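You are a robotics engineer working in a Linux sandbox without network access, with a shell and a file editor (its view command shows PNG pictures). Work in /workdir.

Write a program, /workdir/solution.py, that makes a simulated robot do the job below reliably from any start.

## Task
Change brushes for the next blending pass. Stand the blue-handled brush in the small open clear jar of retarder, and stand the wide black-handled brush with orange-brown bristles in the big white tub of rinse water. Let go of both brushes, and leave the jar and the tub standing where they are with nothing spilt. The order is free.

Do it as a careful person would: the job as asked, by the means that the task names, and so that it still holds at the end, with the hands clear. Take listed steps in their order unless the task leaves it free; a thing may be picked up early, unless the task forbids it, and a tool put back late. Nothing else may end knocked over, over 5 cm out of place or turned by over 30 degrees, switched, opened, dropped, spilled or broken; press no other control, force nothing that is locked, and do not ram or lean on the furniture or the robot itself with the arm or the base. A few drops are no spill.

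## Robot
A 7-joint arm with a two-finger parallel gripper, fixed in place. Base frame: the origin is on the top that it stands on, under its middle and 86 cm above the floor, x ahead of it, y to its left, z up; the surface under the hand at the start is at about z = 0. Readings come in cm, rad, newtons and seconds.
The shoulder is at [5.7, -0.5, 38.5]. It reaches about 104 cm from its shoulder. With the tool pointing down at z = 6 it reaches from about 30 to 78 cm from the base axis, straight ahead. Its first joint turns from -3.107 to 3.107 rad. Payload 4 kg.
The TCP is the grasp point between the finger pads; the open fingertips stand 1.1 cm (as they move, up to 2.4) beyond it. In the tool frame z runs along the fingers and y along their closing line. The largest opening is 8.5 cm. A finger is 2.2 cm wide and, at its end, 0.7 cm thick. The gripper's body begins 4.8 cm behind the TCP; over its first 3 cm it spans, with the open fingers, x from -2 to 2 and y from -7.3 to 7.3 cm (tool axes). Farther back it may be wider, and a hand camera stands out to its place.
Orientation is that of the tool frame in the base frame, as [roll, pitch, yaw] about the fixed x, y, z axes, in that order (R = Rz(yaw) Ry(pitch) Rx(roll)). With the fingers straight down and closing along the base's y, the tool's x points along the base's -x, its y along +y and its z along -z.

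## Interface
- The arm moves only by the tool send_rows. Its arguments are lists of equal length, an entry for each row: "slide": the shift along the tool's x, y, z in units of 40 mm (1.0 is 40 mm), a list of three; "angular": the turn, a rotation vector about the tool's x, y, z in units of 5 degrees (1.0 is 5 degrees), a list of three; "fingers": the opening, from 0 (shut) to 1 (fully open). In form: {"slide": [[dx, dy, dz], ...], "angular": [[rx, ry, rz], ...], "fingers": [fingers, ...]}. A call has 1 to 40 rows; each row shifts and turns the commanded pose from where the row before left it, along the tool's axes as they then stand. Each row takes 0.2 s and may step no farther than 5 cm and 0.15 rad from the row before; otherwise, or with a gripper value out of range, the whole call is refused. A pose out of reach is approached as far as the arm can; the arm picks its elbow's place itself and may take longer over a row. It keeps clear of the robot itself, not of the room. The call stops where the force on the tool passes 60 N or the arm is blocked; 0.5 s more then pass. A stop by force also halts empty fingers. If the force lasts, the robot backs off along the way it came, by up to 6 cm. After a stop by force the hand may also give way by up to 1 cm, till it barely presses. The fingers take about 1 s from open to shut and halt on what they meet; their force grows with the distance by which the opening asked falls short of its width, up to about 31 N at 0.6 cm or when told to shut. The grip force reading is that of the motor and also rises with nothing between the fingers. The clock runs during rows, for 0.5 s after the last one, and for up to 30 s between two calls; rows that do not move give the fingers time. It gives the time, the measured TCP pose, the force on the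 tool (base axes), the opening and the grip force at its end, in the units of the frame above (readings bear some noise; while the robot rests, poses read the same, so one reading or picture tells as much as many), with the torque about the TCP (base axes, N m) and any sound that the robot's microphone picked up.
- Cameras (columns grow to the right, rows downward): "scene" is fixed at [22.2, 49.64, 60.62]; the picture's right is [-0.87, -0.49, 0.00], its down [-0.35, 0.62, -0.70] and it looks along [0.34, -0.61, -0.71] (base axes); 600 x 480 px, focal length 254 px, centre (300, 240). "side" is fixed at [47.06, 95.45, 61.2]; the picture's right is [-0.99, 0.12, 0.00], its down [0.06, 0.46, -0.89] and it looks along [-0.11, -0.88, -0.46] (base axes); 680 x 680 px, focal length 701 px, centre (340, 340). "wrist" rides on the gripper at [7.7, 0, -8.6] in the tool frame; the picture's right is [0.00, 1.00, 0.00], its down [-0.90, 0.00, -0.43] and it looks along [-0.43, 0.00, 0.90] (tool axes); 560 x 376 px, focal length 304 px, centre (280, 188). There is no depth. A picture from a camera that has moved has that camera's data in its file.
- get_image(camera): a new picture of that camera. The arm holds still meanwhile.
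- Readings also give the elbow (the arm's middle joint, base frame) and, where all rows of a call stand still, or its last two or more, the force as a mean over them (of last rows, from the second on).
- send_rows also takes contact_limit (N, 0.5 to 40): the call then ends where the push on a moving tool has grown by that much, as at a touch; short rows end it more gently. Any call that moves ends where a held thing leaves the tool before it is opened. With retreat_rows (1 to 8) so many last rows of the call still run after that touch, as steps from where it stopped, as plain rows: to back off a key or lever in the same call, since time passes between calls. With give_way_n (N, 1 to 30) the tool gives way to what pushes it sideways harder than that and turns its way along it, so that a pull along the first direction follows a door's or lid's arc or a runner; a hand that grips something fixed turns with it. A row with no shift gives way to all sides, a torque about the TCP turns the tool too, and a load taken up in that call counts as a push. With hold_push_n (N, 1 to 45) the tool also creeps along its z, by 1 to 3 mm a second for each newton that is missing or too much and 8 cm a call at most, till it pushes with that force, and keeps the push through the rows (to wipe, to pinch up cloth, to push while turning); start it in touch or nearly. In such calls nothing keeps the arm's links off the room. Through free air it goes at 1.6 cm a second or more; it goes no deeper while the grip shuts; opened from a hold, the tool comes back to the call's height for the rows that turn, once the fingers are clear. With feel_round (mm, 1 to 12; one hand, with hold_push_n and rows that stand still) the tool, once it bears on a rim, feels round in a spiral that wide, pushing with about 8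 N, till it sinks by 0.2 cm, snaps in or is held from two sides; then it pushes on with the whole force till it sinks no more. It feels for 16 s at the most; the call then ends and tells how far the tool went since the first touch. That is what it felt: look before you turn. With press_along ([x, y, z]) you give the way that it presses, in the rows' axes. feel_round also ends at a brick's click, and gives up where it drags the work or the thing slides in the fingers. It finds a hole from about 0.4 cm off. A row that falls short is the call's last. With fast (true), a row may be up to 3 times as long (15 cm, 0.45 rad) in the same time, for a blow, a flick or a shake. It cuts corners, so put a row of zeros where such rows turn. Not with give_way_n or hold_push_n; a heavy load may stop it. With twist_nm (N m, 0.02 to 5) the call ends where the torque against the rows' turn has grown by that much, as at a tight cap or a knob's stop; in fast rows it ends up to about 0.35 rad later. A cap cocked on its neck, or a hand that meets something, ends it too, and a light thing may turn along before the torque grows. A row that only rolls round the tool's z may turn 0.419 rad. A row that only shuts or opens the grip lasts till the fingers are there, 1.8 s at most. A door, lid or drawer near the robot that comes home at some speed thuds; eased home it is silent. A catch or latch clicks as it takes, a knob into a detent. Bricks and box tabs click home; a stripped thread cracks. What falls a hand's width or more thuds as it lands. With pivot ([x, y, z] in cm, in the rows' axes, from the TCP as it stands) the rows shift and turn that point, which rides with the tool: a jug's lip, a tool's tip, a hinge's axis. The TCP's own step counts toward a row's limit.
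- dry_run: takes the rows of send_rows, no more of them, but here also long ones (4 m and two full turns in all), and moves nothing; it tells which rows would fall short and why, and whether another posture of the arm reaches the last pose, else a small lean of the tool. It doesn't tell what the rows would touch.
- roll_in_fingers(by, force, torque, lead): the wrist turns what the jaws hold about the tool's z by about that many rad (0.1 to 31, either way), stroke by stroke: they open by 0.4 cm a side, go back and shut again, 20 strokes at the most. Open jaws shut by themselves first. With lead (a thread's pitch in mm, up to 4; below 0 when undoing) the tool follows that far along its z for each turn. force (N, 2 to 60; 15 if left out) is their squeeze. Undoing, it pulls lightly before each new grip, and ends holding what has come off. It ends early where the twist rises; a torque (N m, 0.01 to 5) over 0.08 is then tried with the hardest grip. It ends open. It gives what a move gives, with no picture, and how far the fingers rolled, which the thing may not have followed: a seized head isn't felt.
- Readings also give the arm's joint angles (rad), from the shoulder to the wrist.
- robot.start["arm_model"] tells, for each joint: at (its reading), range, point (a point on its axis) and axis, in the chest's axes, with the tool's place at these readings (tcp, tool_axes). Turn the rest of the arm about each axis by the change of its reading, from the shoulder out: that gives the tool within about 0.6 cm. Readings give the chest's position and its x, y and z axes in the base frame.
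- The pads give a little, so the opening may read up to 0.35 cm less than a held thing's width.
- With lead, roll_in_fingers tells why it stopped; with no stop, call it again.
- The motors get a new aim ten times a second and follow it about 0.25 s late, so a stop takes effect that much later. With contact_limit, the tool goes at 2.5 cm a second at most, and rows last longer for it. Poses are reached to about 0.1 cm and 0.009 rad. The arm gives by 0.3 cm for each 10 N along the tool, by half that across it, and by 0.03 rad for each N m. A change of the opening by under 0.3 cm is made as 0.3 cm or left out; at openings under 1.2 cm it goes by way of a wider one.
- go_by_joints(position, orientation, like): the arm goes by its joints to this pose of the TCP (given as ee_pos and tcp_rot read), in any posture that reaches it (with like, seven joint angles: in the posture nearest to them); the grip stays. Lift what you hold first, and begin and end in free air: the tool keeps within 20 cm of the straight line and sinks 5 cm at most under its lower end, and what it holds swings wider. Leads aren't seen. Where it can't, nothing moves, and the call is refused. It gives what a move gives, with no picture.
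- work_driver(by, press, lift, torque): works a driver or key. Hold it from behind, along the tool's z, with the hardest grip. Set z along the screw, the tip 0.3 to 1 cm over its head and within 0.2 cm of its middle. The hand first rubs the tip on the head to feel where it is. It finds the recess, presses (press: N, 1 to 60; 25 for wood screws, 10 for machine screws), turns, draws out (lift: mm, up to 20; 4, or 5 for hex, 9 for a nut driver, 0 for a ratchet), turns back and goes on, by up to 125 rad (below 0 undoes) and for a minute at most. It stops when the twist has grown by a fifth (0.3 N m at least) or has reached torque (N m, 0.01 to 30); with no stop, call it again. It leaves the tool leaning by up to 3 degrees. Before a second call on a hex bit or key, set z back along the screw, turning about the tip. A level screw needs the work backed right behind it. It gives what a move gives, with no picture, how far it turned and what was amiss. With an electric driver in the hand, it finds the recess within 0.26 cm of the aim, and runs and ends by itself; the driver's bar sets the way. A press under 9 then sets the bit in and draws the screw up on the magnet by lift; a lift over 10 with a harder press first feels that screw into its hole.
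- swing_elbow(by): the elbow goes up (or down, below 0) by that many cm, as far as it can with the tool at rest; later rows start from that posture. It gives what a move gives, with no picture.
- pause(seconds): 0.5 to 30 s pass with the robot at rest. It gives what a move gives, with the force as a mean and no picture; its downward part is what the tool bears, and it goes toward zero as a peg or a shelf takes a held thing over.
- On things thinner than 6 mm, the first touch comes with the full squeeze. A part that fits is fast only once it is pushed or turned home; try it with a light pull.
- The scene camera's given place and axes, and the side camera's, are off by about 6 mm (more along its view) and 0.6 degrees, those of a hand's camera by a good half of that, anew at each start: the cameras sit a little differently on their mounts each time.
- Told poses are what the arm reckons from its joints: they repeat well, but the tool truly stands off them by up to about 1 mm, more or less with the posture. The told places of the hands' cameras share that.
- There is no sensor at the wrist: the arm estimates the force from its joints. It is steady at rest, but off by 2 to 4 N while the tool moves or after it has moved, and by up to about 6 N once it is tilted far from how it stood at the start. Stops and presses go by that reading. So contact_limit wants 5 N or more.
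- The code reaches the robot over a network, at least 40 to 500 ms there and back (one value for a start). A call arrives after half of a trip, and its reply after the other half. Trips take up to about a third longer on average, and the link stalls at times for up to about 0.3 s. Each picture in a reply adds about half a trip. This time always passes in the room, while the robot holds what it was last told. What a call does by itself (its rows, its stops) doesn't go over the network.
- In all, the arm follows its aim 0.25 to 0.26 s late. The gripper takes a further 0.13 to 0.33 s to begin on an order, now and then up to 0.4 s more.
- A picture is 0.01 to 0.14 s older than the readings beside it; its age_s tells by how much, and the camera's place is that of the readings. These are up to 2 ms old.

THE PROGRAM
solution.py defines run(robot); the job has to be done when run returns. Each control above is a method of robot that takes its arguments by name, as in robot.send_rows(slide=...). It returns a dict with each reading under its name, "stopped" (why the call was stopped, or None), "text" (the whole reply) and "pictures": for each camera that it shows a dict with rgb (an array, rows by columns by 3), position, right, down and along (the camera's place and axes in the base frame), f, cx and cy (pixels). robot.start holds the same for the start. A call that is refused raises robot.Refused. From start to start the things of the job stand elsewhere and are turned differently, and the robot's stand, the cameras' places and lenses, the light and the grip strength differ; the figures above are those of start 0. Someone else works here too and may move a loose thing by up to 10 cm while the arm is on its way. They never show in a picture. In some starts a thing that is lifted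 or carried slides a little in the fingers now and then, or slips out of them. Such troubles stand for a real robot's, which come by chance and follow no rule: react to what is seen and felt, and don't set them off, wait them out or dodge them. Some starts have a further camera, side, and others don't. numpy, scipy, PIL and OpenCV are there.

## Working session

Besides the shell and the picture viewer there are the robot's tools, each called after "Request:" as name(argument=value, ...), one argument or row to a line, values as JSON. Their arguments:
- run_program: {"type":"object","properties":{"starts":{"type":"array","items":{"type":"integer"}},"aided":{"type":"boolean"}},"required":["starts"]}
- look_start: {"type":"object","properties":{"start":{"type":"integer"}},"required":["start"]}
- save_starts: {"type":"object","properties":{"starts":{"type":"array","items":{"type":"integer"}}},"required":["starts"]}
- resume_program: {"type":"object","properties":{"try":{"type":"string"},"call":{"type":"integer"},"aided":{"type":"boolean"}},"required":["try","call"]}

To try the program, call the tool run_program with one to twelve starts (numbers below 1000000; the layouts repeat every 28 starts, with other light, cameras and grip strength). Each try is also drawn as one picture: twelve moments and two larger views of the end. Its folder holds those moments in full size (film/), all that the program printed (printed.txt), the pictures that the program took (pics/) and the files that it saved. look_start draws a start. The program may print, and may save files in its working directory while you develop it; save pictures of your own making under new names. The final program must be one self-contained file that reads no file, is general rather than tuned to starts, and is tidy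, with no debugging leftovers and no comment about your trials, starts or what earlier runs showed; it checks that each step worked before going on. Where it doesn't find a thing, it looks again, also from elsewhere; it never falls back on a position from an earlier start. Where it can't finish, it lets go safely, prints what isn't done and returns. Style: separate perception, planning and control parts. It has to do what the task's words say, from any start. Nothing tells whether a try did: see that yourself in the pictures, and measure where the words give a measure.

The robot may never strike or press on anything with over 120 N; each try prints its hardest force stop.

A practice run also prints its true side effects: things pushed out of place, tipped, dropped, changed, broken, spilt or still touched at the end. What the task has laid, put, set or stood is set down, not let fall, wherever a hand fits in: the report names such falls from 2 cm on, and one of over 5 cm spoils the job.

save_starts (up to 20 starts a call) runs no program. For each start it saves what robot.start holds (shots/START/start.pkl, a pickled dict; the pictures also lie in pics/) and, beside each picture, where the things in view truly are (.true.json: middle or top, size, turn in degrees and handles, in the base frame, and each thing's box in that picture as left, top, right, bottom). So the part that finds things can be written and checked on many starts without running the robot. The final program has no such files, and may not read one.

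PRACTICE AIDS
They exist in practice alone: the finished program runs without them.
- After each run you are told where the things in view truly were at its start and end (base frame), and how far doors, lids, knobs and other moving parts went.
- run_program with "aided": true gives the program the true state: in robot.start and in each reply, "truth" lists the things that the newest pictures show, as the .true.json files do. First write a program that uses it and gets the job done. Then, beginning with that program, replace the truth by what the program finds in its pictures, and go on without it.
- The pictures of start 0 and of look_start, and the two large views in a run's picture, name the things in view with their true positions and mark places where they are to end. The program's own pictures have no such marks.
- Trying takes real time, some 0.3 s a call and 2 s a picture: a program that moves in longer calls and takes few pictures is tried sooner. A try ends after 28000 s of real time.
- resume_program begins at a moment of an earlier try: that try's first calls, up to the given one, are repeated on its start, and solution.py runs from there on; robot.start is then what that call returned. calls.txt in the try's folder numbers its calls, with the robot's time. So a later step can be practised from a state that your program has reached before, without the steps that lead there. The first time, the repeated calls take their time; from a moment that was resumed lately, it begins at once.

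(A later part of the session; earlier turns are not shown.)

Request:
run_program(
  starts=[3,16],
  aided=true,
)

```text
start 3: the program ran to its end; ended at 198 s after 109 calls; force stops 0; side effects: none; picture: runs/008_start3/film.png
truly, at the start (base frame, cm): blue flat brush middle [30.1, 33.2, 0.6], turned 33.0 degrees; drying retarder jar middle [50.3, 52.8, 4.1], turned 58.0 degrees; wide flat brush middle [21.3, 18.3, 0.6], turned -33.0 degrees; rinse water tub middle [72.4, -13.1, 5.9], turned -78.0 degrees; mist bottle button middle [68.7, 3.1, 9.7], slid to -0.0 (shut 0.0, open 0.6); mist bottle pump head middle [68.7, 3.1, 4.7], turned 115.0 degrees; mist bottle middle [68.7, 3.1, 3.7], turned 115.0 degrees; cobalt blue paint tube middle [42.5, 5.8, 1.1], turned -117.0 degrees; cobalt blue tube cap middle [39.2, 0.3, 2.0], turned -117.0 degrees; black canvas label middle [67.2, 14.1, 0.1], its own corners [[74.5, 19.5, 0.8], [58.1, 14.8, 0.0], [59.9, 8.7, 0.0], [76.2, 13.3, 0.9]], 100% lying open; clear plastic wrapper middle [65.9, 23.8, 1.1], its own corners [[72.9, 32.0, 0.0], [55.6, 27.2, 0.3], [58.9, 15.5, 0.0], [76.0, 20.1, 0.0]], 87% lying open; wide flat brush bristles middle [30.8, 12.2, 0.6], turned to 0.6 degrees (shut 0.0, open 55.0); striped study canvas middle [38.2, -14.8, 0.9], turned -129.0 degrees; primary yellow paint tube middle [30.3, -4.8, 1.1], turned -123.0 degrees; primary yellow tube cap middle [26.4, -9.9, 2.0], turned -123.0 degrees
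truly, at the end (base frame, cm): blue flat brush middle [50.4, 56.2, 10.9], turned -91.0 degrees; drying retarder jar middle [50.3, 52.8, 4.1], turned 58.0 degrees; wide flat brush middle [75.5, -16.0, 11.6], turned 137.0 degrees; rinse water tub middle [72.4, -13.1, 5.9], turned -78.0 degrees; blue flat brush bristles middle [50.4, 51.0, 1.8], turned to 0.8 degrees (shut 0.0, open 55.0)
truly, parts that move: mist bottle button slides from 0 (shut) to 6 (open) mm: -0 at the start, -0 to -0 on the way, -0 at the end; wide flat brush bristles turns from 0 (shut) to 55 (open) degrees: 0.6 at the start, -15.3 to 0.6 on the way, 0 at the end; glasses left arm turns from 0 (shut) to 77 (open) degrees: -0 at the start, -0 to -0 on the way, -0 at the end; glasses right arm turns from 0 (shut) to 87 (open) degrees: 0 at the start, 0 to 0 on the way, 0 at the end; blue flat brush bristles turns from 0 (shut) to 55 (open) degrees: 0.4 at the start, -34.8 to 0.8 on the way, 0.8 at the end
114.4 The wide brush stands in the rinse tub.
197.4 The blue brush stands in the retarder jar.

start 16: the program ran to its end; ended at 170 s after 91 calls; force stops 0; side effects: none; picture: runs/008_start16/film.png
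truly, at the start (base frame, cm): blue flat brush middle [47.9, 37.8, 0.6], turned 65.0 degrees; drying retarder jar middle [69.1, 55.0, 4.1], turned -50.0 degrees; wide flat brush middle [21.3, 15.5, 0.6], turned 36.0 degrees; rinse water tub middle [72.6, -15.5, 5.9], turned -136.0 degrees; wide flat brush bristles middle [30.4, 22.3, 0.6], turned to 0.6 degrees (shut 0.0, open 55.0); blue flat brush bristles middle [52.3, 47.3, 0.4], turned to 0.4 degrees (shut 0.0, open 55.0)
truly, at the end (base frame, cm): blue flat brush middle [71.3, 57.6, 10.9], turned -128.0 degrees; drying retarder jar middle [69.1, 55.0, 4.1], turned -50.0 degrees; wide flat brush middle [76.5, -17.2, 11.6], turned 157.0 degrees; rinse water tub middle [72.6, -15.5, 5.9], turned -136.0 degrees; blue flat brush bristles middle [68.1, 53.5, 1.8], turned to 0.8 degrees (shut 0.0, open 55.0)
truly, parts that move: wide flat brush bristles turns from 0 (shut) to 55 (open) degrees: 0.6 at the start, -14.8 to 0.6 on the way, 0.1 at the end; blue flat brush bristles turns from 0 (shut) to 55 (open) degrees: 0.4 at the start, -0.2 to 0.8 on the way, 0.8 at the end; mist bottle button slides from 0 (shut) to 6 (open) mm: -0 at the start, -0 to -0 on the way, -0 at the end; glasses left arm turns from 0 (shut) to 77 (open) degrees: -0 at the start, -0 to -0 on the way, -0 at the end; glasses right arm turns from 0 (shut) to 87 (open) degrees: 0 at the start, 0 to 0 on the way, 0 at the end
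110.4 The wide brush stands in the rinse tub.
169.8 The blue brush stands in the retarder jar.
```

```bash
cd /workdir && ls && cat build.sh && wc -l src/*.py && for d in runs/008*; do echo == $d; cat $d/notes.txt; cat $d/printed.txt; done
```

```text
build.sh
data.py
dev_aided.py
drops.py
e1.py
e1r.py
e2.py
e3.py
ev.py
final.py
geo.py
logs.py
mont.py
notes.py
pics
plantest.py
rings.py
runs
shots
show1.py
show3.py
solution.py
src
start0
t1.py
t2.py
t3.py
t4.py
t5.py
t6.py
t7.py
tab.py
v
#!/bin/bash
cd /workdir
cat src/a_head.py src/b_view.py src/b_find.py src/c_plan.py src/d_control.py > final.py
if [ "$1" = final ]; then cp final.py solution.py; else cat final.py src/z_log.py > solution.py; fi
python3 -c "import ast;ast.parse(open('solution.py').read())" && wc -l solution.py
  145 src/a_head.py
  290 src/b_find.py
   26 src/b_stub.py
  117 src/b_view.py
  450 src/c_plan.py
  421 src/d_control.py
   74 src/z_log.py
 1523 total
== runs/008_start16
  4.5   #0 search wide brush 1.06 [21.08, 15.1, 0.6] err [-0.41, -0.19, 0.0] 0.2
  4.5   #0 search blue brush 1.08 [48.07, 37.86, 0.6] err [0.12, -0.13, 0.0] 0.5
  4.5   #0 search retarder jar 0.96 [69.12, 55.14, 0.0] err [0.02, 0.14, 0.0] 0.0
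  7.7   #1 search wide brush 0.90 [20.93, 15.45, 0.6] err [-0.33, 0.17, 0.0] 0.1
  7.7   #1 search blue brush 1.11 [47.75, 37.96, 0.6] err [0.09, 0.2, 0.0] 0.0
  7.7   #1 search retarder jar 0.89 [68.89, 55.3, 0.0] err [-0.21, 0.3, 0.0] 0.0
 10.9   #2 search wide brush 0.71 [20.83, 15.51, 0.6] err [-0.37, 0.28, 0.0] -0.5
 14.1   #3 search wide brush 0.79 [20.97, 15.75, 0.6] err [-0.12, 0.39, 0.0] 0.8
 14.1   #3 search rinse tub 1.00 [72.48, -15.51, 0.0] err [-0.12, -0.01, 0.0] 0.0
 17.4   #4 search retarder jar 0.55 [50.01, -39.65, 0.0] err [-19.09, -94.65, 0.0] 0.0
 21.4   #5 inspect rinse tub 1.12 [72.35, -15.39, 0.0] err [-0.25, 0.11, 0.0] 0.0
 25.8   #6 inspect retarder jar 1.13 [69.19, 55.34, 0.0] err [0.09, 0.34, 0.0] 0.0
 29.9   #7 aim_at_brush wide brush 0.88 [21.39, 15.73, 0.6] err [0.21, 0.13, 0.0] 0.2
 32.5   #8 aim_at_brush wide brush 0.65 [21.33, 15.69, 0.6] err [0.14, 0.13, 0.0] 0.2
 37.4   feel pick True 0.40 [0.4, 1.8, 1.0]
 40.0   #9 pick held 0.59 slip [0.0, 0.0, 0.0] tip err [-0.0, -0.33, 0.0]
 47.0   #10 lay_down held 0.73 slip [0.47, 0.03, 0.02] tip err [-0.09, -0.14, 0.08]
 53.6   feel set_down True 0.36 [-0.1, 2.4, 0.8]
 66.4   #11 aim_at_brush wide brush 1.10 [33.68, 11.02, 0.6] err [0.34, 0.04, 0.0] -0.1
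 68.8   #12 aim_at_brush wide brush 0.81 [33.63, 11.32, 0.6] err [0.65, 0.0, 0.0] -0.8
 73.5   feel pick True 0.44 [0.0, -1.0, 0.3]
 76.2   #13 pick held 0.70 slip [0.0, 0.0, 0.0] tip err [-0.55, 0.04, -0.0]
 86.2   #14 aim_bristles held 1.03 slip [0.51, 0.09, -0.05] tip err [-0.61, 0.0, -0.2]
 86.2   #14 aim_bristles rinse tub 0.80 [72.12, -15.43, 0.0] err [-0.48, 0.07, 0.0] 0.0
 90.3   #15 aim_bristles held 1.10 slip [0.6, 0.09, -0.06] tip err [-0.65, 0.05, -0.22]
 99.6   feel stand False 0.13 [1.4, 1.8, 1.3]
 99.6   #16 stand rinse tub 0.55 [72.57, -15.48, 0.0] err [-0.03, 0.02, 0.0] 0.0
110.4   #17 seen_standing rinse tub 0.99 [72.78, -15.38, 0.0] err [0.18, 0.12, 0.0] 0.0
110.4   standing 0.70
110.4 The wide brush stands in the rinse tub.
118.5   #18 aim_at_brush blue brush 1.10 [47.99, 37.88, 0.6] err [0.11, -0.04, 0.0] -0.2
121.0   #19 aim_at_brush blue brush 0.96 [47.95, 37.82, 0.6] err [0.04, -0.04, 0.0] -0.5
125.2   feel pick False 0.41 [-0.8, -1.6, 6.3]
128.1   #20 pick held 0.68 slip [0.0, 0.0, 0.0] tip err [-0.27, 0.09, -0.0]
131.9    REFUSED go_by_joints it found no way there; nothing moved
143.2   #21 aim_bristles held 0.73 slip [0.51, 0.02, -0.01] tip err [-0.39, 0.01, -0.51]
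143.2   #21 aim_bristles retarder jar 0.72 [69.09, 55.51, 0.0] err [-0.01, 0.51, 0.0] 0.0
147.0   #22 aim_bristles held 0.74 slip [0.52, 0.02, -0.01] tip err [-0.43, 0.05, -0.49]
154.9   feel stand False 0.04 [1.7, 0.6, -0.5]
154.9   #23 stand retarder jar 0.49 [68.56, 54.18, 0.0] err [-0.54, -0.82, 0.0] 0.0
169.8   #24 seen_standing retarder jar 0.88 [69.29, 55.39, 0.0] err [0.19, 0.39, 0.0] 0.0
169.8   standing 0.70
169.8 The blue brush stands in the retarder jar.110.4 The wide brush stands in the rinse tub.
169.8 The blue brush stands in the retarder jar.
== runs/008_start3
  5.7   #0 search wide brush 1.26 [21.85, 18.68, 0.6] err [0.25, 0.62, 0.0] -0.3
  5.7   #0 search blue brush 1.01 [30.5, 33.34, 0.6] err [0.41, -0.1, 0.0] -0.1
  5.7   #0 search retarder jar 0.97 [50.74, 53.41, 0.0] err [0.44, 0.61, 0.0] 0.0
  9.1   #1 search wide brush 1.20 [22.02, 18.39, 0.6] err [0.55, 0.47, 0.0] 0.0
  9.1   #1 search blue brush 0.97 [30.85, 33.09, 0.6] err [0.57, -0.5, 0.0] -0.1
  9.1   #1 search retarder jar 0.66 [50.88, 52.16, 0.0] err [0.58, -0.64, 0.0] 0.0
 11.8   #2 search wide brush 1.18 [22.01, 18.04, 0.6] err [0.73, 0.17, 0.0] -0.1
 11.8   #2 search blue brush 0.68 [31.03, 32.65, 0.6] err [0.48, -0.97, 0.0] -2.4
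 14.8   #3 search wide brush 0.98 [21.77, 17.51, 0.6] err [0.83, -0.41, 0.0] 0.6
 14.8   #3 search rinse tub 0.97 [72.79, -13.46, 0.0] err [0.39, -0.36, 0.0] 0.0
 18.4   #4 search retarder jar 0.65 [49.3, -39.51, 0.0] err [-1.0, -92.31, 0.0] 0.0
 22.9   #5 inspect rinse tub 1.12 [72.78, -13.34, 0.0] err [0.38, -0.24, 0.0] 0.0
 26.9   #6 inspect retarder jar 1.13 [50.65, 53.23, 0.0] err [0.35, 0.43, 0.0] 0.0
 34.3   #7 aim_at_brush wide brush 0.92 [20.67, 18.09, 0.6] err [-0.41, -0.52, 0.0] -0.0
 37.6   #8 aim_at_brush wide brush 0.67 [20.76, 18.19, 0.6] err [-0.39, -0.38, 0.0] -0.2
 42.2   feel pick True 0.42 [0.5, 0.9, 1.3]
 45.0   #9 pick held 0.32 slip [0.0, 0.0, 0.0] tip err [0.3, 0.37, 0.0]
 54.5   #10 lay_down held 0.41 slip [0.02, -0.01, 0.0] tip err [0.34, 0.26, -0.05]
 61.7   feel set_down True 0.37 [-0.7, 0.0, 1.6]
 73.4   #11 aim_at_brush wide brush 1.13 [48.52, 26.09, 0.6] err [0.09, -0.36, 0.0] -0.6
 75.7   #12 aim_at_brush wide brush 0.93 [48.54, 26.12, 0.6] err [0.12, -0.38, 0.0] -0.1
 80.3   feel pick True 0.45 [1.4, -1.7, 1.9]
 83.1   #13 pick held 0.76 slip [0.0, 0.0, 0.0] tip err [0.15, 0.45, -0.0]
 91.7   #14 aim_bristles held 1.01 slip [0.09, 0.05, -0.03] tip err [0.04, 0.14, 0.03]
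 91.7   #14 aim_bristles rinse tub 0.81 [72.63, -13.22, 0.0] err [0.23, -0.12, 0.0] 0.0
 95.7   #15 aim_bristles held 0.93 slip [0.04, 0.04, -0.03] tip err [0.11, 0.12, -0.05]
104.8   feel stand False 0.08 [-0.5, -1.1, 1.3]
104.8   #16 stand rinse tub 0.56 [72.95, -13.15, 0.0] err [0.55, -0.05, 0.0] 0.0
114.4   #17 seen_standing rinse tub 1.14 [72.74, -13.5, 0.0] err [0.34, -0.4, 0.0] 0.0
114.4   standing 0.70
114.4 The wide brush stands in the rinse tub.
120.4   #18 aim_at_brush blue brush 1.00 [30.15, 32.68, 0.6] err [-0.24, -0.46, 0.0] -0.1
122.9   #19 aim_at_brush blue brush 0.80 [29.81, 32.51, 0.6] err [-0.62, -0.43, 0.0] 0.5
127.6   feel pick True 0.40 [0.2, 0.5, 1.9]
130.4   #20 pick held 0.62 slip [0.0, 0.0, 0.0] tip err [0.26, -0.04, 0.0]
136.5   #21 lay_down held 0.75 slip [-0.03, 0.0, -0.03] tip err [0.26, 0.06, -0.14]
142.8   feel set_down True 0.38 [0.1, -0.1, 1.6]
157.7   #22 aim_at_brush blue brush 1.08 [42.38, 29.64, 0.6] err [-0.06, -0.33, 0.0] 0.6
160.1   #23 aim_at_brush blue brush 0.93 [42.28, 29.56, 0.6] err [-0.11, -0.45, 0.0] -0.4
164.6   feel pick True 0.45 [-0.6, -0.8, 1.5]
167.2   #24 pick held 0.69 slip [0.0, 0.0, 0.0] tip err [0.54, 0.15, 0.0]
175.1   #25 aim_bristles held 0.85 slip [0.04, -0.01, -0.0] tip err [0.43, 0.22, -0.27]
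175.1   #25 aim_bristles retarder jar 0.80 [49.98, 52.37, 0.0] err [-0.32, -0.43, 0.0] 0.0
179.6   #26 aim_bristles held 0.82 slip [0.34, -0.0, -0.01] tip err [0.47, 0.13, -0.27]
186.8   feel stand False -0.03 [0.6, -0.4, 3.0]
186.8   #27 stand retarder jar 0.54 [49.89, 52.54, 0.0] err [-0.41, -0.26, 0.0] 0.0
197.4   #28 seen_standing retarder jar 0.86 [49.89, 52.69, 0.0] err [-0.41, -0.11, 0.0] 0.0
197.4   standing 0.70
197.4 The blue brush stands in the retarder jar.114.4 The wide brush stands in the rinse tub.
197.4 The blue brush stands in the retarder jar.
```

```bash
cd /workdir && cat src/a_head.py src/b_view.py src/b_find.py
```

```text
"""Stand the wide brush in the rinse tub and the blue brush in the retarder jar.

A brush is pinched by its handle with the hand leaning over the tail, so that the hand can
later hold it upright, bristles down, and the wrist camera keeps the head in view.  A brush
that lies badly for this grasp is first laid down again on a free spot.

Lengths are in cm and angles in rad.  Poses are 4 x 4 matrices in the base frame.
"""
from contextlib import suppress
from dataclasses import dataclass

import cv2
import numpy as np
from scipy.sparse.csgraph import dijkstra
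from scipy.spatial.transform import Rotation

# ======================================================================================
# Geometry
# ======================================================================================

UP = np.array([0.0, 0.0, 1.0])


def turn(axis, angle):
    """Poses turned by `angle` (any shape) about the axis "x", "y" or "z"."""
    i, j = {"x": (1, 2), "y": (2, 0), "z": (0, 1)}[axis]
    pose = np.tile(np.eye(4), np.shape(angle) + (1, 1))
    pose[..., i, i] = pose[..., j, j] = np.cos(angle)
    pose[..., j, i] = np.sin(angle)
    pose[..., i, j] = -np.sin(angle)
    return pose


def shift(x=0.0, y=0.0, z=0.0):
    """Poses shifted by x, y and z (any shapes that broadcast)."""
    offset = np.stack(np.broadcast_arrays(x, y, z), axis=-1)
    pose = np.tile(np.eye(4), offset.shape[:-1] + (1, 1))
    pose[..., :3, 3] = offset
    return pose


def invert(pose):
    return np.linalg.inv(pose)


def apply(pose, points):
    """Points (n, 3) carried by poses (..., 4, 4); gives (..., n, 3)."""
    return points @ np.swapaxes(pose[..., :3, :3], -1, -2) + pose[..., None, :3, 3]


def gap(first, second):
    """Distance and angle between two poses."""
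    step = invert(first) @ second
    return np.linalg.norm(step[:3, 3]), Rotation.from_matrix(step[:3, :3]).magnitude()


def between(first, second, count):
    """`count` even steps on the straight way from one pose to another, the last included."""
    share = np.arange(1, count + 1)[:, None] / count
    rotvec = Rotation.from_matrix(first[:3, :3].T @ second[:3, :3]).as_rotvec()
    poses = shift(*(first[:3, 3] + share * (second[:3, 3] - first[:3, 3])).T)
    poses[:, :3, :3] = first[:3, :3] @ Rotation.from_rotvec(share * rotvec).as_matrix()
    return poses


def combinations(*values):
    """Every combination of the given values, as one flat array for each argument."""
    return [grid.ravel() for grid in np.meshgrid(*values, indexing="ij")]


def heading(vector):
    return np.arctan2(vector[..., 1], vector[..., 0])


# ======================================================================================
# The things of the job
# ======================================================================================

@dataclass(frozen=True)
class Brush:
    """A flat brush.  Its frame has x toward the bristles and z square to the flat side."""
    name: str
    outline: tuple          # (x, half width) from the tail to the tip
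    ferrule: float          # x where the metal begins
    bristles: float         # x where the bristles begin
    grip: float             # x where the fingers pinch
    handle_colour: str
    bristle_colour: str

    @property
    def tail(self):
        return self.outline[0][0]

    @property
    def tip(self):
        return self.outline[-1][0]

    def half_width(self, x):
        return np.interp(x, *np.transpose(self.outline))


@dataclass(frozen=True)
class Vessel:
    """An open, round vessel that stands on the table."""
    name: str
    height: float
    radius: float           # at its widest
    mouth: float            # inner radius at the rim
    floor: float            # height of the inner bottom
    floor_radius: float
    level: float            # height of the liquid
    liquid_colour: str
    rings: tuple            # round edges: (height, radius, -1 near half, 1 far half or 0 all)


HALF_THICKNESS = 0.6        # of both handles
WIDE_BRUSH = Brush(
    "wide brush", ((-9.8, 0.3), (-4.0, 0.65), (0.5, 0.8), (4.3, 0.65), (6.2, 1.45),
                   (8.3, 2.4), (9.8, 2.5), (13.2, 2.6)), 6.2, 9.8, -0.7, "black", "orange")
BLUE_BRUSH = Brush(
    "blue brush", ((-9.4, 0.25), (-3.5, 0.58), (0.5, 0.7), (4.5, 0.55), (6.3, 0.62),
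                   (8.2, 1.2), (9.4, 1.25), (11.9, 1.3)), 6.3, 9.4, 0.3, "navy", "lilac")
TUB = Vessel("rinse tub", 11.9, 6.2, 5.3, 0.3, 4.4, 6.8, "milky",
             ((11.7, 5.3, 1), (10.2, 5.9, 1), (6.8, 5.15, 0), (11.8, 5.8, -1), (9.9, 5.8, -1)))
JAR = Vessel("retarder jar", 8.2, 3.4, 2.6, 0.7, 2.9, 4.3, "grey",
             ((7.8, 2.55, 1), (6.3, 3.1, 1), (7.5, 2.85, -1), (5.9, 3.1, -1), (4.1, 3.1, 0),
              (0.2, 3.0, -1)))
STEPS = ((WIDE_BRUSH, TUB), (BLUE_BRUSH, JAR))

# The wrist camera in the tool frame, with x to the picture's right, y down and z ahead.
CAMERA = shift(7.7, 0.0, -8.6) @ turn("y", -0.4455) @ turn("z", np.pi / 2)
FULL_OPENING = 8.5
WORK_OPENING = 4.0
FINGER_REACH = 2.35         # of the nearly shut fingertips beyond the TCP
FINGER_HALF_WIDTH = 1.1


class Setback(Exception):
    """A step did not work out; the job looks again and goes on from what it finds."""


class Missing(Exception):
    """A thing was not found anywhere."""


# ======================================================================================
# Perception
# ======================================================================================

def ramp(value, zero, one):
    """0 at `zero`, 1 at `one`, straight between them and level outside."""
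    return np.clip((value - zero) / (one - zero), 0, 1)


def blur(image, sigma):
    return cv2.GaussianBlur(image, (0, 0), sigma)


def disc(radius):
    return cv2.getStructuringElement(cv2.MORPH_ELLIPSE, (2 * radius + 1, 2 * radius + 1))


class View:
    """A wrist picture with its geometry, its edge directions and its colour classes."""

    def __init__(self, picture, tool, opening):
        self.tool = tool
        self.position = np.array(picture["position"])
        self.axes = np.array([picture["right"], picture["down"], picture["along"]])
        self.focal = picture["f"]
        self.centre = np.array([picture["cx"], picture["cy"]]) - 0.5
        rgb = picture["rgb"].astype(np.float32)
        self.seen = np.ones(rgb.shape[:2], np.float32)
        for side in (-1, 1):
            half = opening / 2
            finger = [(1.1, half, FINGER_REACH), (-1.1, half, FINGER_REACH),
                      (1.1, half + 0.8, FINGER_REACH), (1.1, half + 1.3, 0), (1.1, half + 1.3, -2),
                      (-2, half, -2)]
            links = [(1.1, half + 0.5, -1.7), (1.9, half + 2.3, -2.0), (1.9, half + 3.1, -2.6),
                     (1.9, half + 4.2, -6.5), (-4, 9, -7), (-4, 0, -7), (-4, 0, -5)]
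            for part in (finger, links):
                self.hide(apply(tool, np.array(part) * (1, side, 1)), 9)
        smooth = blur(rgb, 0.8)
        pale = smooth.min(axis=2)
        brightest = pale > np.percentile(pale[self.seen > 0], 85) - 1
        self.white = np.median(smooth[brightest], axis=0)
        self.colour = smooth / self.white
        self.light = blur(self.colour.mean(axis=2), 1.0)
        self.edges = self.edge_field(self.colour)
        self.classes = self.colour_classes(self.colour)

    @staticmethod
    def colour_classes(colour):
        """For each colour of the things, how well each pixel fits it, from 0 to 1."""
        red, green, blue = np.moveaxis(colour, 2, 0)
        blueness = (blue - red) / (red + green + blue + 0.1)
        return {
            "black": ramp(green, 0.65, 0.35) * ramp(np.abs(blueness), 0.16, 0.08),
            "navy": ramp(red, 0.75, 0.45) * ramp(blueness, 0.05, 0.13),
            "orange": ramp(-blueness, 0.12, 0.25) * ramp(red - green, 0.05, 0.15),
            "lilac": ramp(blueness, 0.01, 0.045) * ramp(red, 0.4, 0.55),
            "grey": ramp(green, 0.9, 0.72) * ramp(green, 0.3, 0.45)
            * ramp(np.abs(blueness - 0.02), 0.08, 0.04),
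            "milky": ramp(red, 0.65, 0.85) * ramp(np.abs(blueness - 0.035), 0.08, 0.04)}

    @staticmethod
    def edge_field(colour):
        """Edge normals as doubled-angle vectors, scaled by the contrast round about."""
        dx = cv2.Sobel(colour, cv2.CV_32F, 1, 0, scale=1 / 8)
        dy = cv2.Sobel(colour, cv2.CV_32F, 0, 1, scale=1 / 8)
        xx, yy, xy = (blur(part.mean(axis=2), 0.7) for part in (dx * dx, dy * dy, dx * dy))
        energy = xx + yy
        scale = np.sqrt((energy + 2e-5) * (0.5 * energy + blur(energy, 2.5) + 2e-5))
        return np.dstack([(xx - yy) / scale, 2 * xy / scale])

    def project(self, points):
        local = (points - self.position) @ self.axes.T
        return self.centre + self.focal * local[..., :2] / np.maximum(local[..., 2:], 0.5)

    def at_height(self, pixels, height):
        """Where the rays through pixels meet a level plane; NaN where they don't."""
        rays = np.insert((pixels - self.centre) / self.focal, 2, 1, axis=-1) @ self.axes
        length = np.where(rays[..., 2:] < -0.2, (height - self.position[2]) / rays[..., 2:], np.nan)
        return self.position + length * rays

    def hide(self, points, margin):
        """Leaves out the part of the picture that a body with these corners covers."""
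        hull = cv2.convexHull(self.project(points).astype(np.int32))
        cv2.fillConvexPoly(self.seen, hull, 0)
        cv2.polylines(self.seen, [hull], True, 0, 2 * margin)

    @staticmethod
    def sample(image, pixels):
        """The image's values at pixels (rows, columns, 2); 0 outside it."""
        parts = np.array_split(pixels.astype(np.float32), 1 + len(pixels) // 30000)
        return np.concatenate([cv2.remap(image, part, None, cv2.INTER_LINEAR) for part in parts])

    def edge_match(self, points, ahead):
        """How well edges run from `points` toward `ahead`, and whether the points are seen."""
        pixels = self.project(points)
        way = self.project(ahead) - pixels
        u, v = way[..., 0], way[..., 1]
        field, seen = self.sample(self.edges, pixels), self.sample(self.seen, pixels)
        match = (field[..., 0] * (v * v - u * u) - 2 * field[..., 1] * u * v) / (u * u + v * v + 1e-9)
        return match * seen, seen

    def colour_match(self, name, points):
        """How well the picture has a colour at points, and whether the points are seen."""
        pixels = self.project(points)
        seen = self.sample(self.seen, pixels)
        return self.sample(self.classes[name], pixels) * seen, seen

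    def level_grid(self, height, spacing):
        """Points (n, 3) that cover what the picture shows of a level plane."""
        rows, columns = np.nonzero(self.seen)
        points = self.at_height(np.column_stack([columns, rows]), height)
        points = points[np.linalg.norm(points - self.position, axis=1) < 100]
        cells = np.unique(np.round(points[:, 0] / spacing) + 1j * np.round(points[:, 1] / spacing))
        return np.column_stack([cells.real * spacing, cells.imag * spacing,
                                np.full(len(cells), height)])


def climb(score, start, spreads, rounds=16, count=160):
    """Searches round `start` for the values with the highest score; gives them and the score."""
    random = np.random.default_rng(0)
    centre, cover = np.array(start, float), np.diag(np.square(spreads))
    best, best_score = centre, -np.inf
    for _ in range(rounds):
        trials = random.multivariate_normal(centre, cover, count)
        trials[0] = best
        scores = score(trials)
        elite = trials[np.argsort(-scores)[:count // 10]]
        best, best_score = elite[0], scores.max()
        cover = 0.3 * cover + 0.7 * (elite - centre).T @ (elite - centre) / len(elite)
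        centre = elite.mean(axis=0)
    return best, best_score


def peaks(values, scores, apart, count):
    """The best-scoring rows of `values` that differ from each other by `apart` somewhere."""
    chosen = []
    left = np.argsort(-scores)
    while len(left) and len(chosen) < count:
        chosen.append(values[left[0]])
        left = left[(np.abs(values[left] - chosen[-1]) > apart).any(axis=1)]
    return chosen


def flat(x, y):
    """Points (n, 3) in the plane z = 0."""
    x, y = np.broadcast_arrays(x, y)
    return np.column_stack([x.ravel(), y.ravel(), np.zeros(x.size)])


# ---- brushes ----

def stripe_score(view, poses, colour, inside, left, right):
    """Evidence for a colour at points of a thing and against it on both sides of them."""
    on, seen = view.colour_match(colour, apply(poses, inside))
    beside = np.maximum(*(view.colour_match(colour, apply(poses, side))[0] for side in (left, right)))
    return (seen * (on - 0.7 * beside - 0.3)).mean(axis=-1)


def handle_score(view, brush, poses, until=np.inf):
    x = np.linspace(brush.tail + 1, min(brush.ferrule - 0.5, until), 16)
    aside = brush.half_width(x) + 0.5
    zigzag = 0.3 * brush.half_width(x) * (-1) ** np.arange(len(x))
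    return stripe_score(view, poses, brush.handle_colour,
                        flat(x, zigzag), flat(x, aside), flat(x, -aside))


def brush_score(view, brush, poses):
    """Evidence for a brush at poses: about 1 for a full match and 0 where nothing is seen."""
    x, y = combinations(np.linspace(brush.bristles + 0.4, brush.tip - 0.4, 4), [-0.7, 0, 0.7])
    width = brush.half_width(x)
    bristles = stripe_score(view, poses, brush.bristle_colour,
                            flat(x, y * width), flat(x, width + 0.5), flat(x, -width - 0.5))
    x, side = combinations(np.linspace(brush.tail + 0.3, brush.tip - 0.3, 36), [-1, 1])
    points = [flat(x, side * brush.half_width(x))]
    ahead = [flat(x + 0.1, side * brush.half_width(x + 0.1))]
    for x, z in ((brush.ferrule, 0.4), (brush.bristles, 0.4), (brush.tip - 0.15, 0.0)):
        y = np.linspace(-0.7, 0.7, 6) * brush.half_width(x)
        points.append(flat(x, y) + z * UP)
        ahead.append(flat(x, y + 0.1) + z * UP)
    match, seen = view.edge_match(apply(poses, np.vstack(points)), apply(poses, np.vstack(ahead)))
    edges = (match - 0.15 * seen).mean(axis=-1)
    return 0.7 * handle_score(view, brush, poses) + 0.35 * bristles + 0.8 * edges


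def lying(values):
    """Poses of a lying brush for rows of (x, y, yaw, rise, pitch)."""
    x, y, yaw, rise, pitch = np.moveaxis(values, -1, 0)
    return shift(x, y, HALF_THICKNESS + rise) @ turn("z", yaw) @ turn("y", pitch)


def find_brush(view, brush):
    """The best fit of a brush that lies on the table or on something low, and its score."""
    grid = view.level_grid(HALF_THICKNESS, 0.35)
    on = view.colour_match(brush.handle_colour, grid[:, None])[0][:, 0]
    grid, on = grid[on > 0.5], on[on > 0.5]
    if not len(grid):
        return None, 0.0
    angles = np.radians(np.arange(0, 360, 30))
    around, seen = view.colour_match(brush.handle_colour,
                                     grid[:, None] + 1.7 * flat(np.cos(angles), np.sin(angles)))
    thin = on - (around + 0.5 * (1 - seen)).mean(axis=1)
    grid = grid[np.argsort(-thin)[:500]]
    seed, yaw = combinations(np.arange(len(grid)), np.radians(np.arange(0, 360, 5)))
    values = np.column_stack([grid[seed, :2], yaw, np.zeros((len(yaw), 2))])
    values = values[np.argsort(-handle_score(view, brush, lying(values)))[:1500]]
    starts = peaks(values, brush_score(view, brush, lying(values)), (3, 3, 0.5, 1, 1), 4)

    def flat_score(rows):
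        return brush_score(view, brush, lying(np.pad(rows, ((0, 0), (0, 2)))))

    def raised_score(rows):
        lowest = rows[:, 3] - 10 * np.abs(rows[:, 4])
        unlikely = np.maximum(-0.5 - lowest, 0) + np.maximum(rows[:, 3] - 4.5, 0)
        return brush_score(view, brush, lying(rows)) - 0.2 * unlikely

    level, score = max((climb(flat_score, start[:3], (0.6, 0.6, 0.04), 10, 100)
                        for start in starts), key=lambda fit: fit[1])
    level = np.append(level, (0, 0))
    if np.linalg.norm(lying(level)[:3, 3] - view.position) < 36:
        raised, raised_best = climb(raised_score, level, (0.8, 0.8, 0.03, 1.0, 0.06), 22)
        if raised_best > score + 0.08 and raised[3] > 0.7:
            return lying(raised), raised_best
    return lying(level), score


class GripWatch:
    """Follows a brush in the fingers against a picture taken while it still lay there."""

    def __init__(self, view, brush, place):
        self.brush = brush
        expected = self.centred(invert(view.tool) @ place)

        def placed(rows):
            along, aside, yaw = rows.T
            return expected @ shift(along, aside) @ turn("z", yaw)

        def score(rows):
            doubt = np.square(rows / (1.5, 0.6, 0.02)).sum(axis=1)
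            return brush_score(view, brush, view.tool @ placed(rows)) - 0.02 * np.sqrt(doubt)

        rows = np.column_stack(combinations(np.arange(-5, 5, 0.1), np.arange(-0.7, 0.71, 0.05),
                                            [-0.015, 0, 0.015]))
        best, self.score = climb(score, rows[score(rows).argmax()], (0.08, 0.04, 0.008), 8)
        self.pictured = placed(best[None])[0]       # bears the camera's mounting error
        self.first = expected @ shift(best[0])
        self.pinch = (invert(self.first) @ shift(z=1.0))[0, 3]
        self.slip = np.zeros(3)
        x, share = combinations(np.arange(self.pinch - 3, brush.ferrule - 0.2, 0.12),
                                np.linspace(-0.5, 0.5, 5))
        self.spots = flat(x, share * brush.half_width(x)) + 0.5 * UP
        self.marks = self.handle_marks(view, self.pictured[None])

    @staticmethod
    def centred(pose):
        """The pose in the tool frame that a brush takes when the pads close on its handle."""
        x_axis = pose[:3, 0] * (1, 0, 1) / np.hypot(pose[0, 0], pose[2, 0])
        y_axis = np.array([0, np.sign(pose[1, 1]), 0])
        centred = shift(pose[0, 3], 0, pose[2, 3])
        centred[:3, :3] = np.column_stack([x_axis, y_axis, np.cross(x_axis, y_axis)])
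        return centred

    def handle_marks(self, view, poses):
        """Changes of brightness along the handle, which its print and paint specks make."""
        pixels = view.project(apply(view.tool @ poses, self.spots))
        light, seen = view.sample(view.light, pixels), view.sample(view.seen, pixels)
        return (light[:, 5:] - light[:, :-5]) * seen[:, 5:] * seen[:, :-5]

    def slipped(self, rows):
        slide, pitch, across = np.moveaxis(rows, -1, 0)
        return shift(self.pinch, 0, across) @ turn("y", pitch) @ shift(slide - self.pinch)

    @property
    def pose(self):
        return self.first @ self.slipped(self.slip)

    def update(self, view):
        """Measures how far the brush has slid and swivelled between the pads."""
        def score(rows):
            poses = self.pictured @ self.slipped(rows)
            marks = self.handle_marks(view, poses)
            alike = marks @ self.marks[0] / (np.linalg.norm(marks, axis=1)
                                             * np.linalg.norm(self.marks) + 1e-6)
            change = np.linalg.norm((rows - self.slip) / (1.5, 0.15, 0.15), axis=1)
            return brush_score(view, self.brush, view.tool @ poses) + 0.5 * alike - 0.03 * change

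        rows = self.slip + np.column_stack(combinations(
            np.arange(-2, 4, 0.1), np.arange(-0.45, 0.46, 0.015), [0]))
        starts = peaks(rows, score(rows), (0.4, 0.06, 1), 3)
        self.slip, self.score = max((climb(score, start, (0.08, 0.01, 0.05), 8, 60)
                                     for start in starts), key=lambda fit: fit[1])

    def cover(self, view):
        """Leaves the brush out of a picture."""
        brush, pose = self.brush, view.tool @ self.pictured @ self.slipped(self.slip)
        for ends in ((self.pinch - 2, brush.ferrule - 2), (brush.ferrule - 2, brush.tip)):
            x, side = combinations(np.linspace(*ends, 5), [-1, 1])
            view.hide(apply(pose, flat(x, side * brush.half_width(x))), 6)


# ---- vessels ----

def vessel_score(view, vessel, places, count=16):
    """Evidence for a vessel at places (n, 2): about 1 for a full match and 0 where unseen."""
    frames = shift(*places.T) @ turn("z", heading(places - view.position[:2]))
    halves = {half: np.linspace(-1.47, 1.47, count) + (half < 0) * np.pi for half in (-1, 1)}
    halves[0] = np.concatenate([halves[-1], halves[1]])
    points, ahead = (np.vstack([flat(np.cos(halves[half] + step), np.sin(halves[half] + step))
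                                * radius + height * UP for height, radius, half in vessel.rings])
                     for step in (-0.02, 0.02))
    match, seen = view.edge_match(apply(frames, points), apply(frames, ahead))
    angles = halves[0][::2]
    surface = 0.6 * vessel.mouth * flat(np.cos(angles), np.sin(angles)) + vessel.level * UP
    liquid, liquid_seen = view.colour_match(vessel.liquid_colour, apply(frames, surface))
    return 1.5 * (match - 0.1 * seen).mean(axis=-1) + 0.4 * (liquid - 0.6 * liquid_seen).mean(axis=-1)


def find_vessel(view, vessel, near=None, within=np.inf):
    """The best fit of a vessel, if asked only `within` a distance of a pose, and its score."""
    grid = view.level_grid(vessel.level, 0.4)[:, :2]
    if near is not None:
        grid = grid[np.linalg.norm(grid - near[:2, 3], axis=1) < within]
    if not len(grid):
        return None, 0.0
    starts = peaks(grid, vessel_score(view, vessel, grid, 5), 1.0, 6)
    place, score = max((climb(lambda rows: vessel_score(view, vessel, rows), start, (0.25, 0.25), 6, 50)
                        for start in starts), key=lambda fit: fit[1])
    return shift(*place), score


def find(view, thing):
    return find_brush(view, thing) if isinstance(thing, Brush) else find_vessel(view, thing)


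def standing_score(view, brush, vessel, place):
    """Evidence that the brush stands in the vessel at `place`, leaning whichever way."""
    depth = vessel.height - vessel.floor

    def score(rows):
        x, y, toward, lean = rows.T
        foot = place @ shift(x, y, vessel.floor) @ turn("z", toward)
        poses = foot @ turn("y", lean + np.pi / 2) @ shift(-brush.tip)
        eye = apply(invert(poses), view.position[None])[:, 0]
        poses = poses @ turn("x", np.arctan2(-eye[:, 1], eye[:, 2]))
        at_rim = np.hypot(x + depth * np.tan(lean) * np.cos(toward),
                          y + depth * np.tan(lean) * np.sin(toward))
        outside = (np.maximum(at_rim - vessel.mouth, 0)
                   + np.maximum(np.hypot(x, y) - vessel.floor_radius, 0))
        return handle_score(view, brush, poses, brush.tip - depth) - outside

    steps = np.linspace(-0.8, 0.8, 7) * vessel.floor_radius
    rows = np.column_stack(combinations(steps, steps, np.radians(np.arange(0, 360, 8)),
                                        np.radians(np.arange(3, 40, 4))))
    return climb(score, rows[score(rows).argmax()], (0.4, 0.4, 0.08, 0.04), 8)[1]


# ---- the table ----

class TableMap:
    """What pictures from above show of the table, on a grid of 1 cm round the robot."""
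    REACH = 110

    def __init__(self):
        steps = np.arange(-self.REACH, self.REACH + 1.0)
        self.points = flat(*np.meshgrid(steps, steps)).reshape(len(steps), len(steps), 3)
        self.looks, self.dark, self.marked, self.edge_distance = np.zeros(
            (4, len(steps), len(steps)), np.float32)

    def add(self, view):
        red, green, blue = np.moveaxis(view.colour, 2, 0)
        tinted = ramp(np.abs(blue - red) + np.abs(red - green), 0.07, 0.2)
        rough = ramp(blur(np.abs(view.light - blur(view.light, 4)), 2), 0.01, 0.03)
        dim = ramp(view.light, 0.8, 0.6)
        pixels = view.project(self.points)
        seen = view.sample(view.seen, pixels) > 0.9
        self.looks += seen
        self.dark += seen * view.sample(dim * (1 - tinted), pixels)
        self.marked += seen * view.sample(blur(np.max([tinted, rough, dim], axis=0), 2), pixels)
        void = (self.looks == 0) | (self.dark > 0.4 * self.looks)
        void = cv2.morphologyEx(void.astype(np.uint8), cv2.MORPH_OPEN, disc(5))
        _, labels = cv2.connectedComponents(1 - void)
        top = labels == np.bincount(labels[labels > 0], minlength=2).argmax()
        self.edge_distance = cv2.distanceTransform((top & (void == 0)).astype(np.uint8), cv2.DIST_L2, 5)

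    def erase(self, brush, place):
        """Counts the cloth under a lying brush as plain."""
        x, y, _ = np.moveaxis(apply(invert(place), self.points), -1, 0)
        beyond = np.maximum(np.maximum(brush.tail - x, x - brush.tip), np.abs(y) - brush.half_width(x))
        self.marked[beyond < 2.2] = 0

    def read(self, grid, points):
        return View.sample(grid, points[..., :2] + self.REACH)

    def inland(self, brush, poses):
        """How far a brush at poses (n, 4, 4) keeps from the table's edge and from unseen parts."""
        points = apply(poses, flat(np.linspace(brush.tail + 4, brush.tip - 2, 4), 0))
        return self.read(self.edge_distance, points).min(axis=1)

    def crowding(self, brush, spots):
        """A cost for laying a brush at spots: low on plain cloth far from the table's edge."""
        marked = np.where(self.looks > 0, self.marked / np.maximum(self.looks, 1), 1)
        points = apply(spots, flat(np.linspace(brush.tail, brush.tip, 8), 0))
        clutter = self.read(blur(marked.astype(np.float32), 2.0), points)
        inland = self.inland(brush, spots)
        costs = 8 * clutter.mean(axis=1) + 16 * clutter.max(axis=1) ** 2 + 6 * ramp(inland, 16, 4)
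        return np.where((inland > 4) & (clutter.max(axis=1) < 0.75), costs, np.inf)
```

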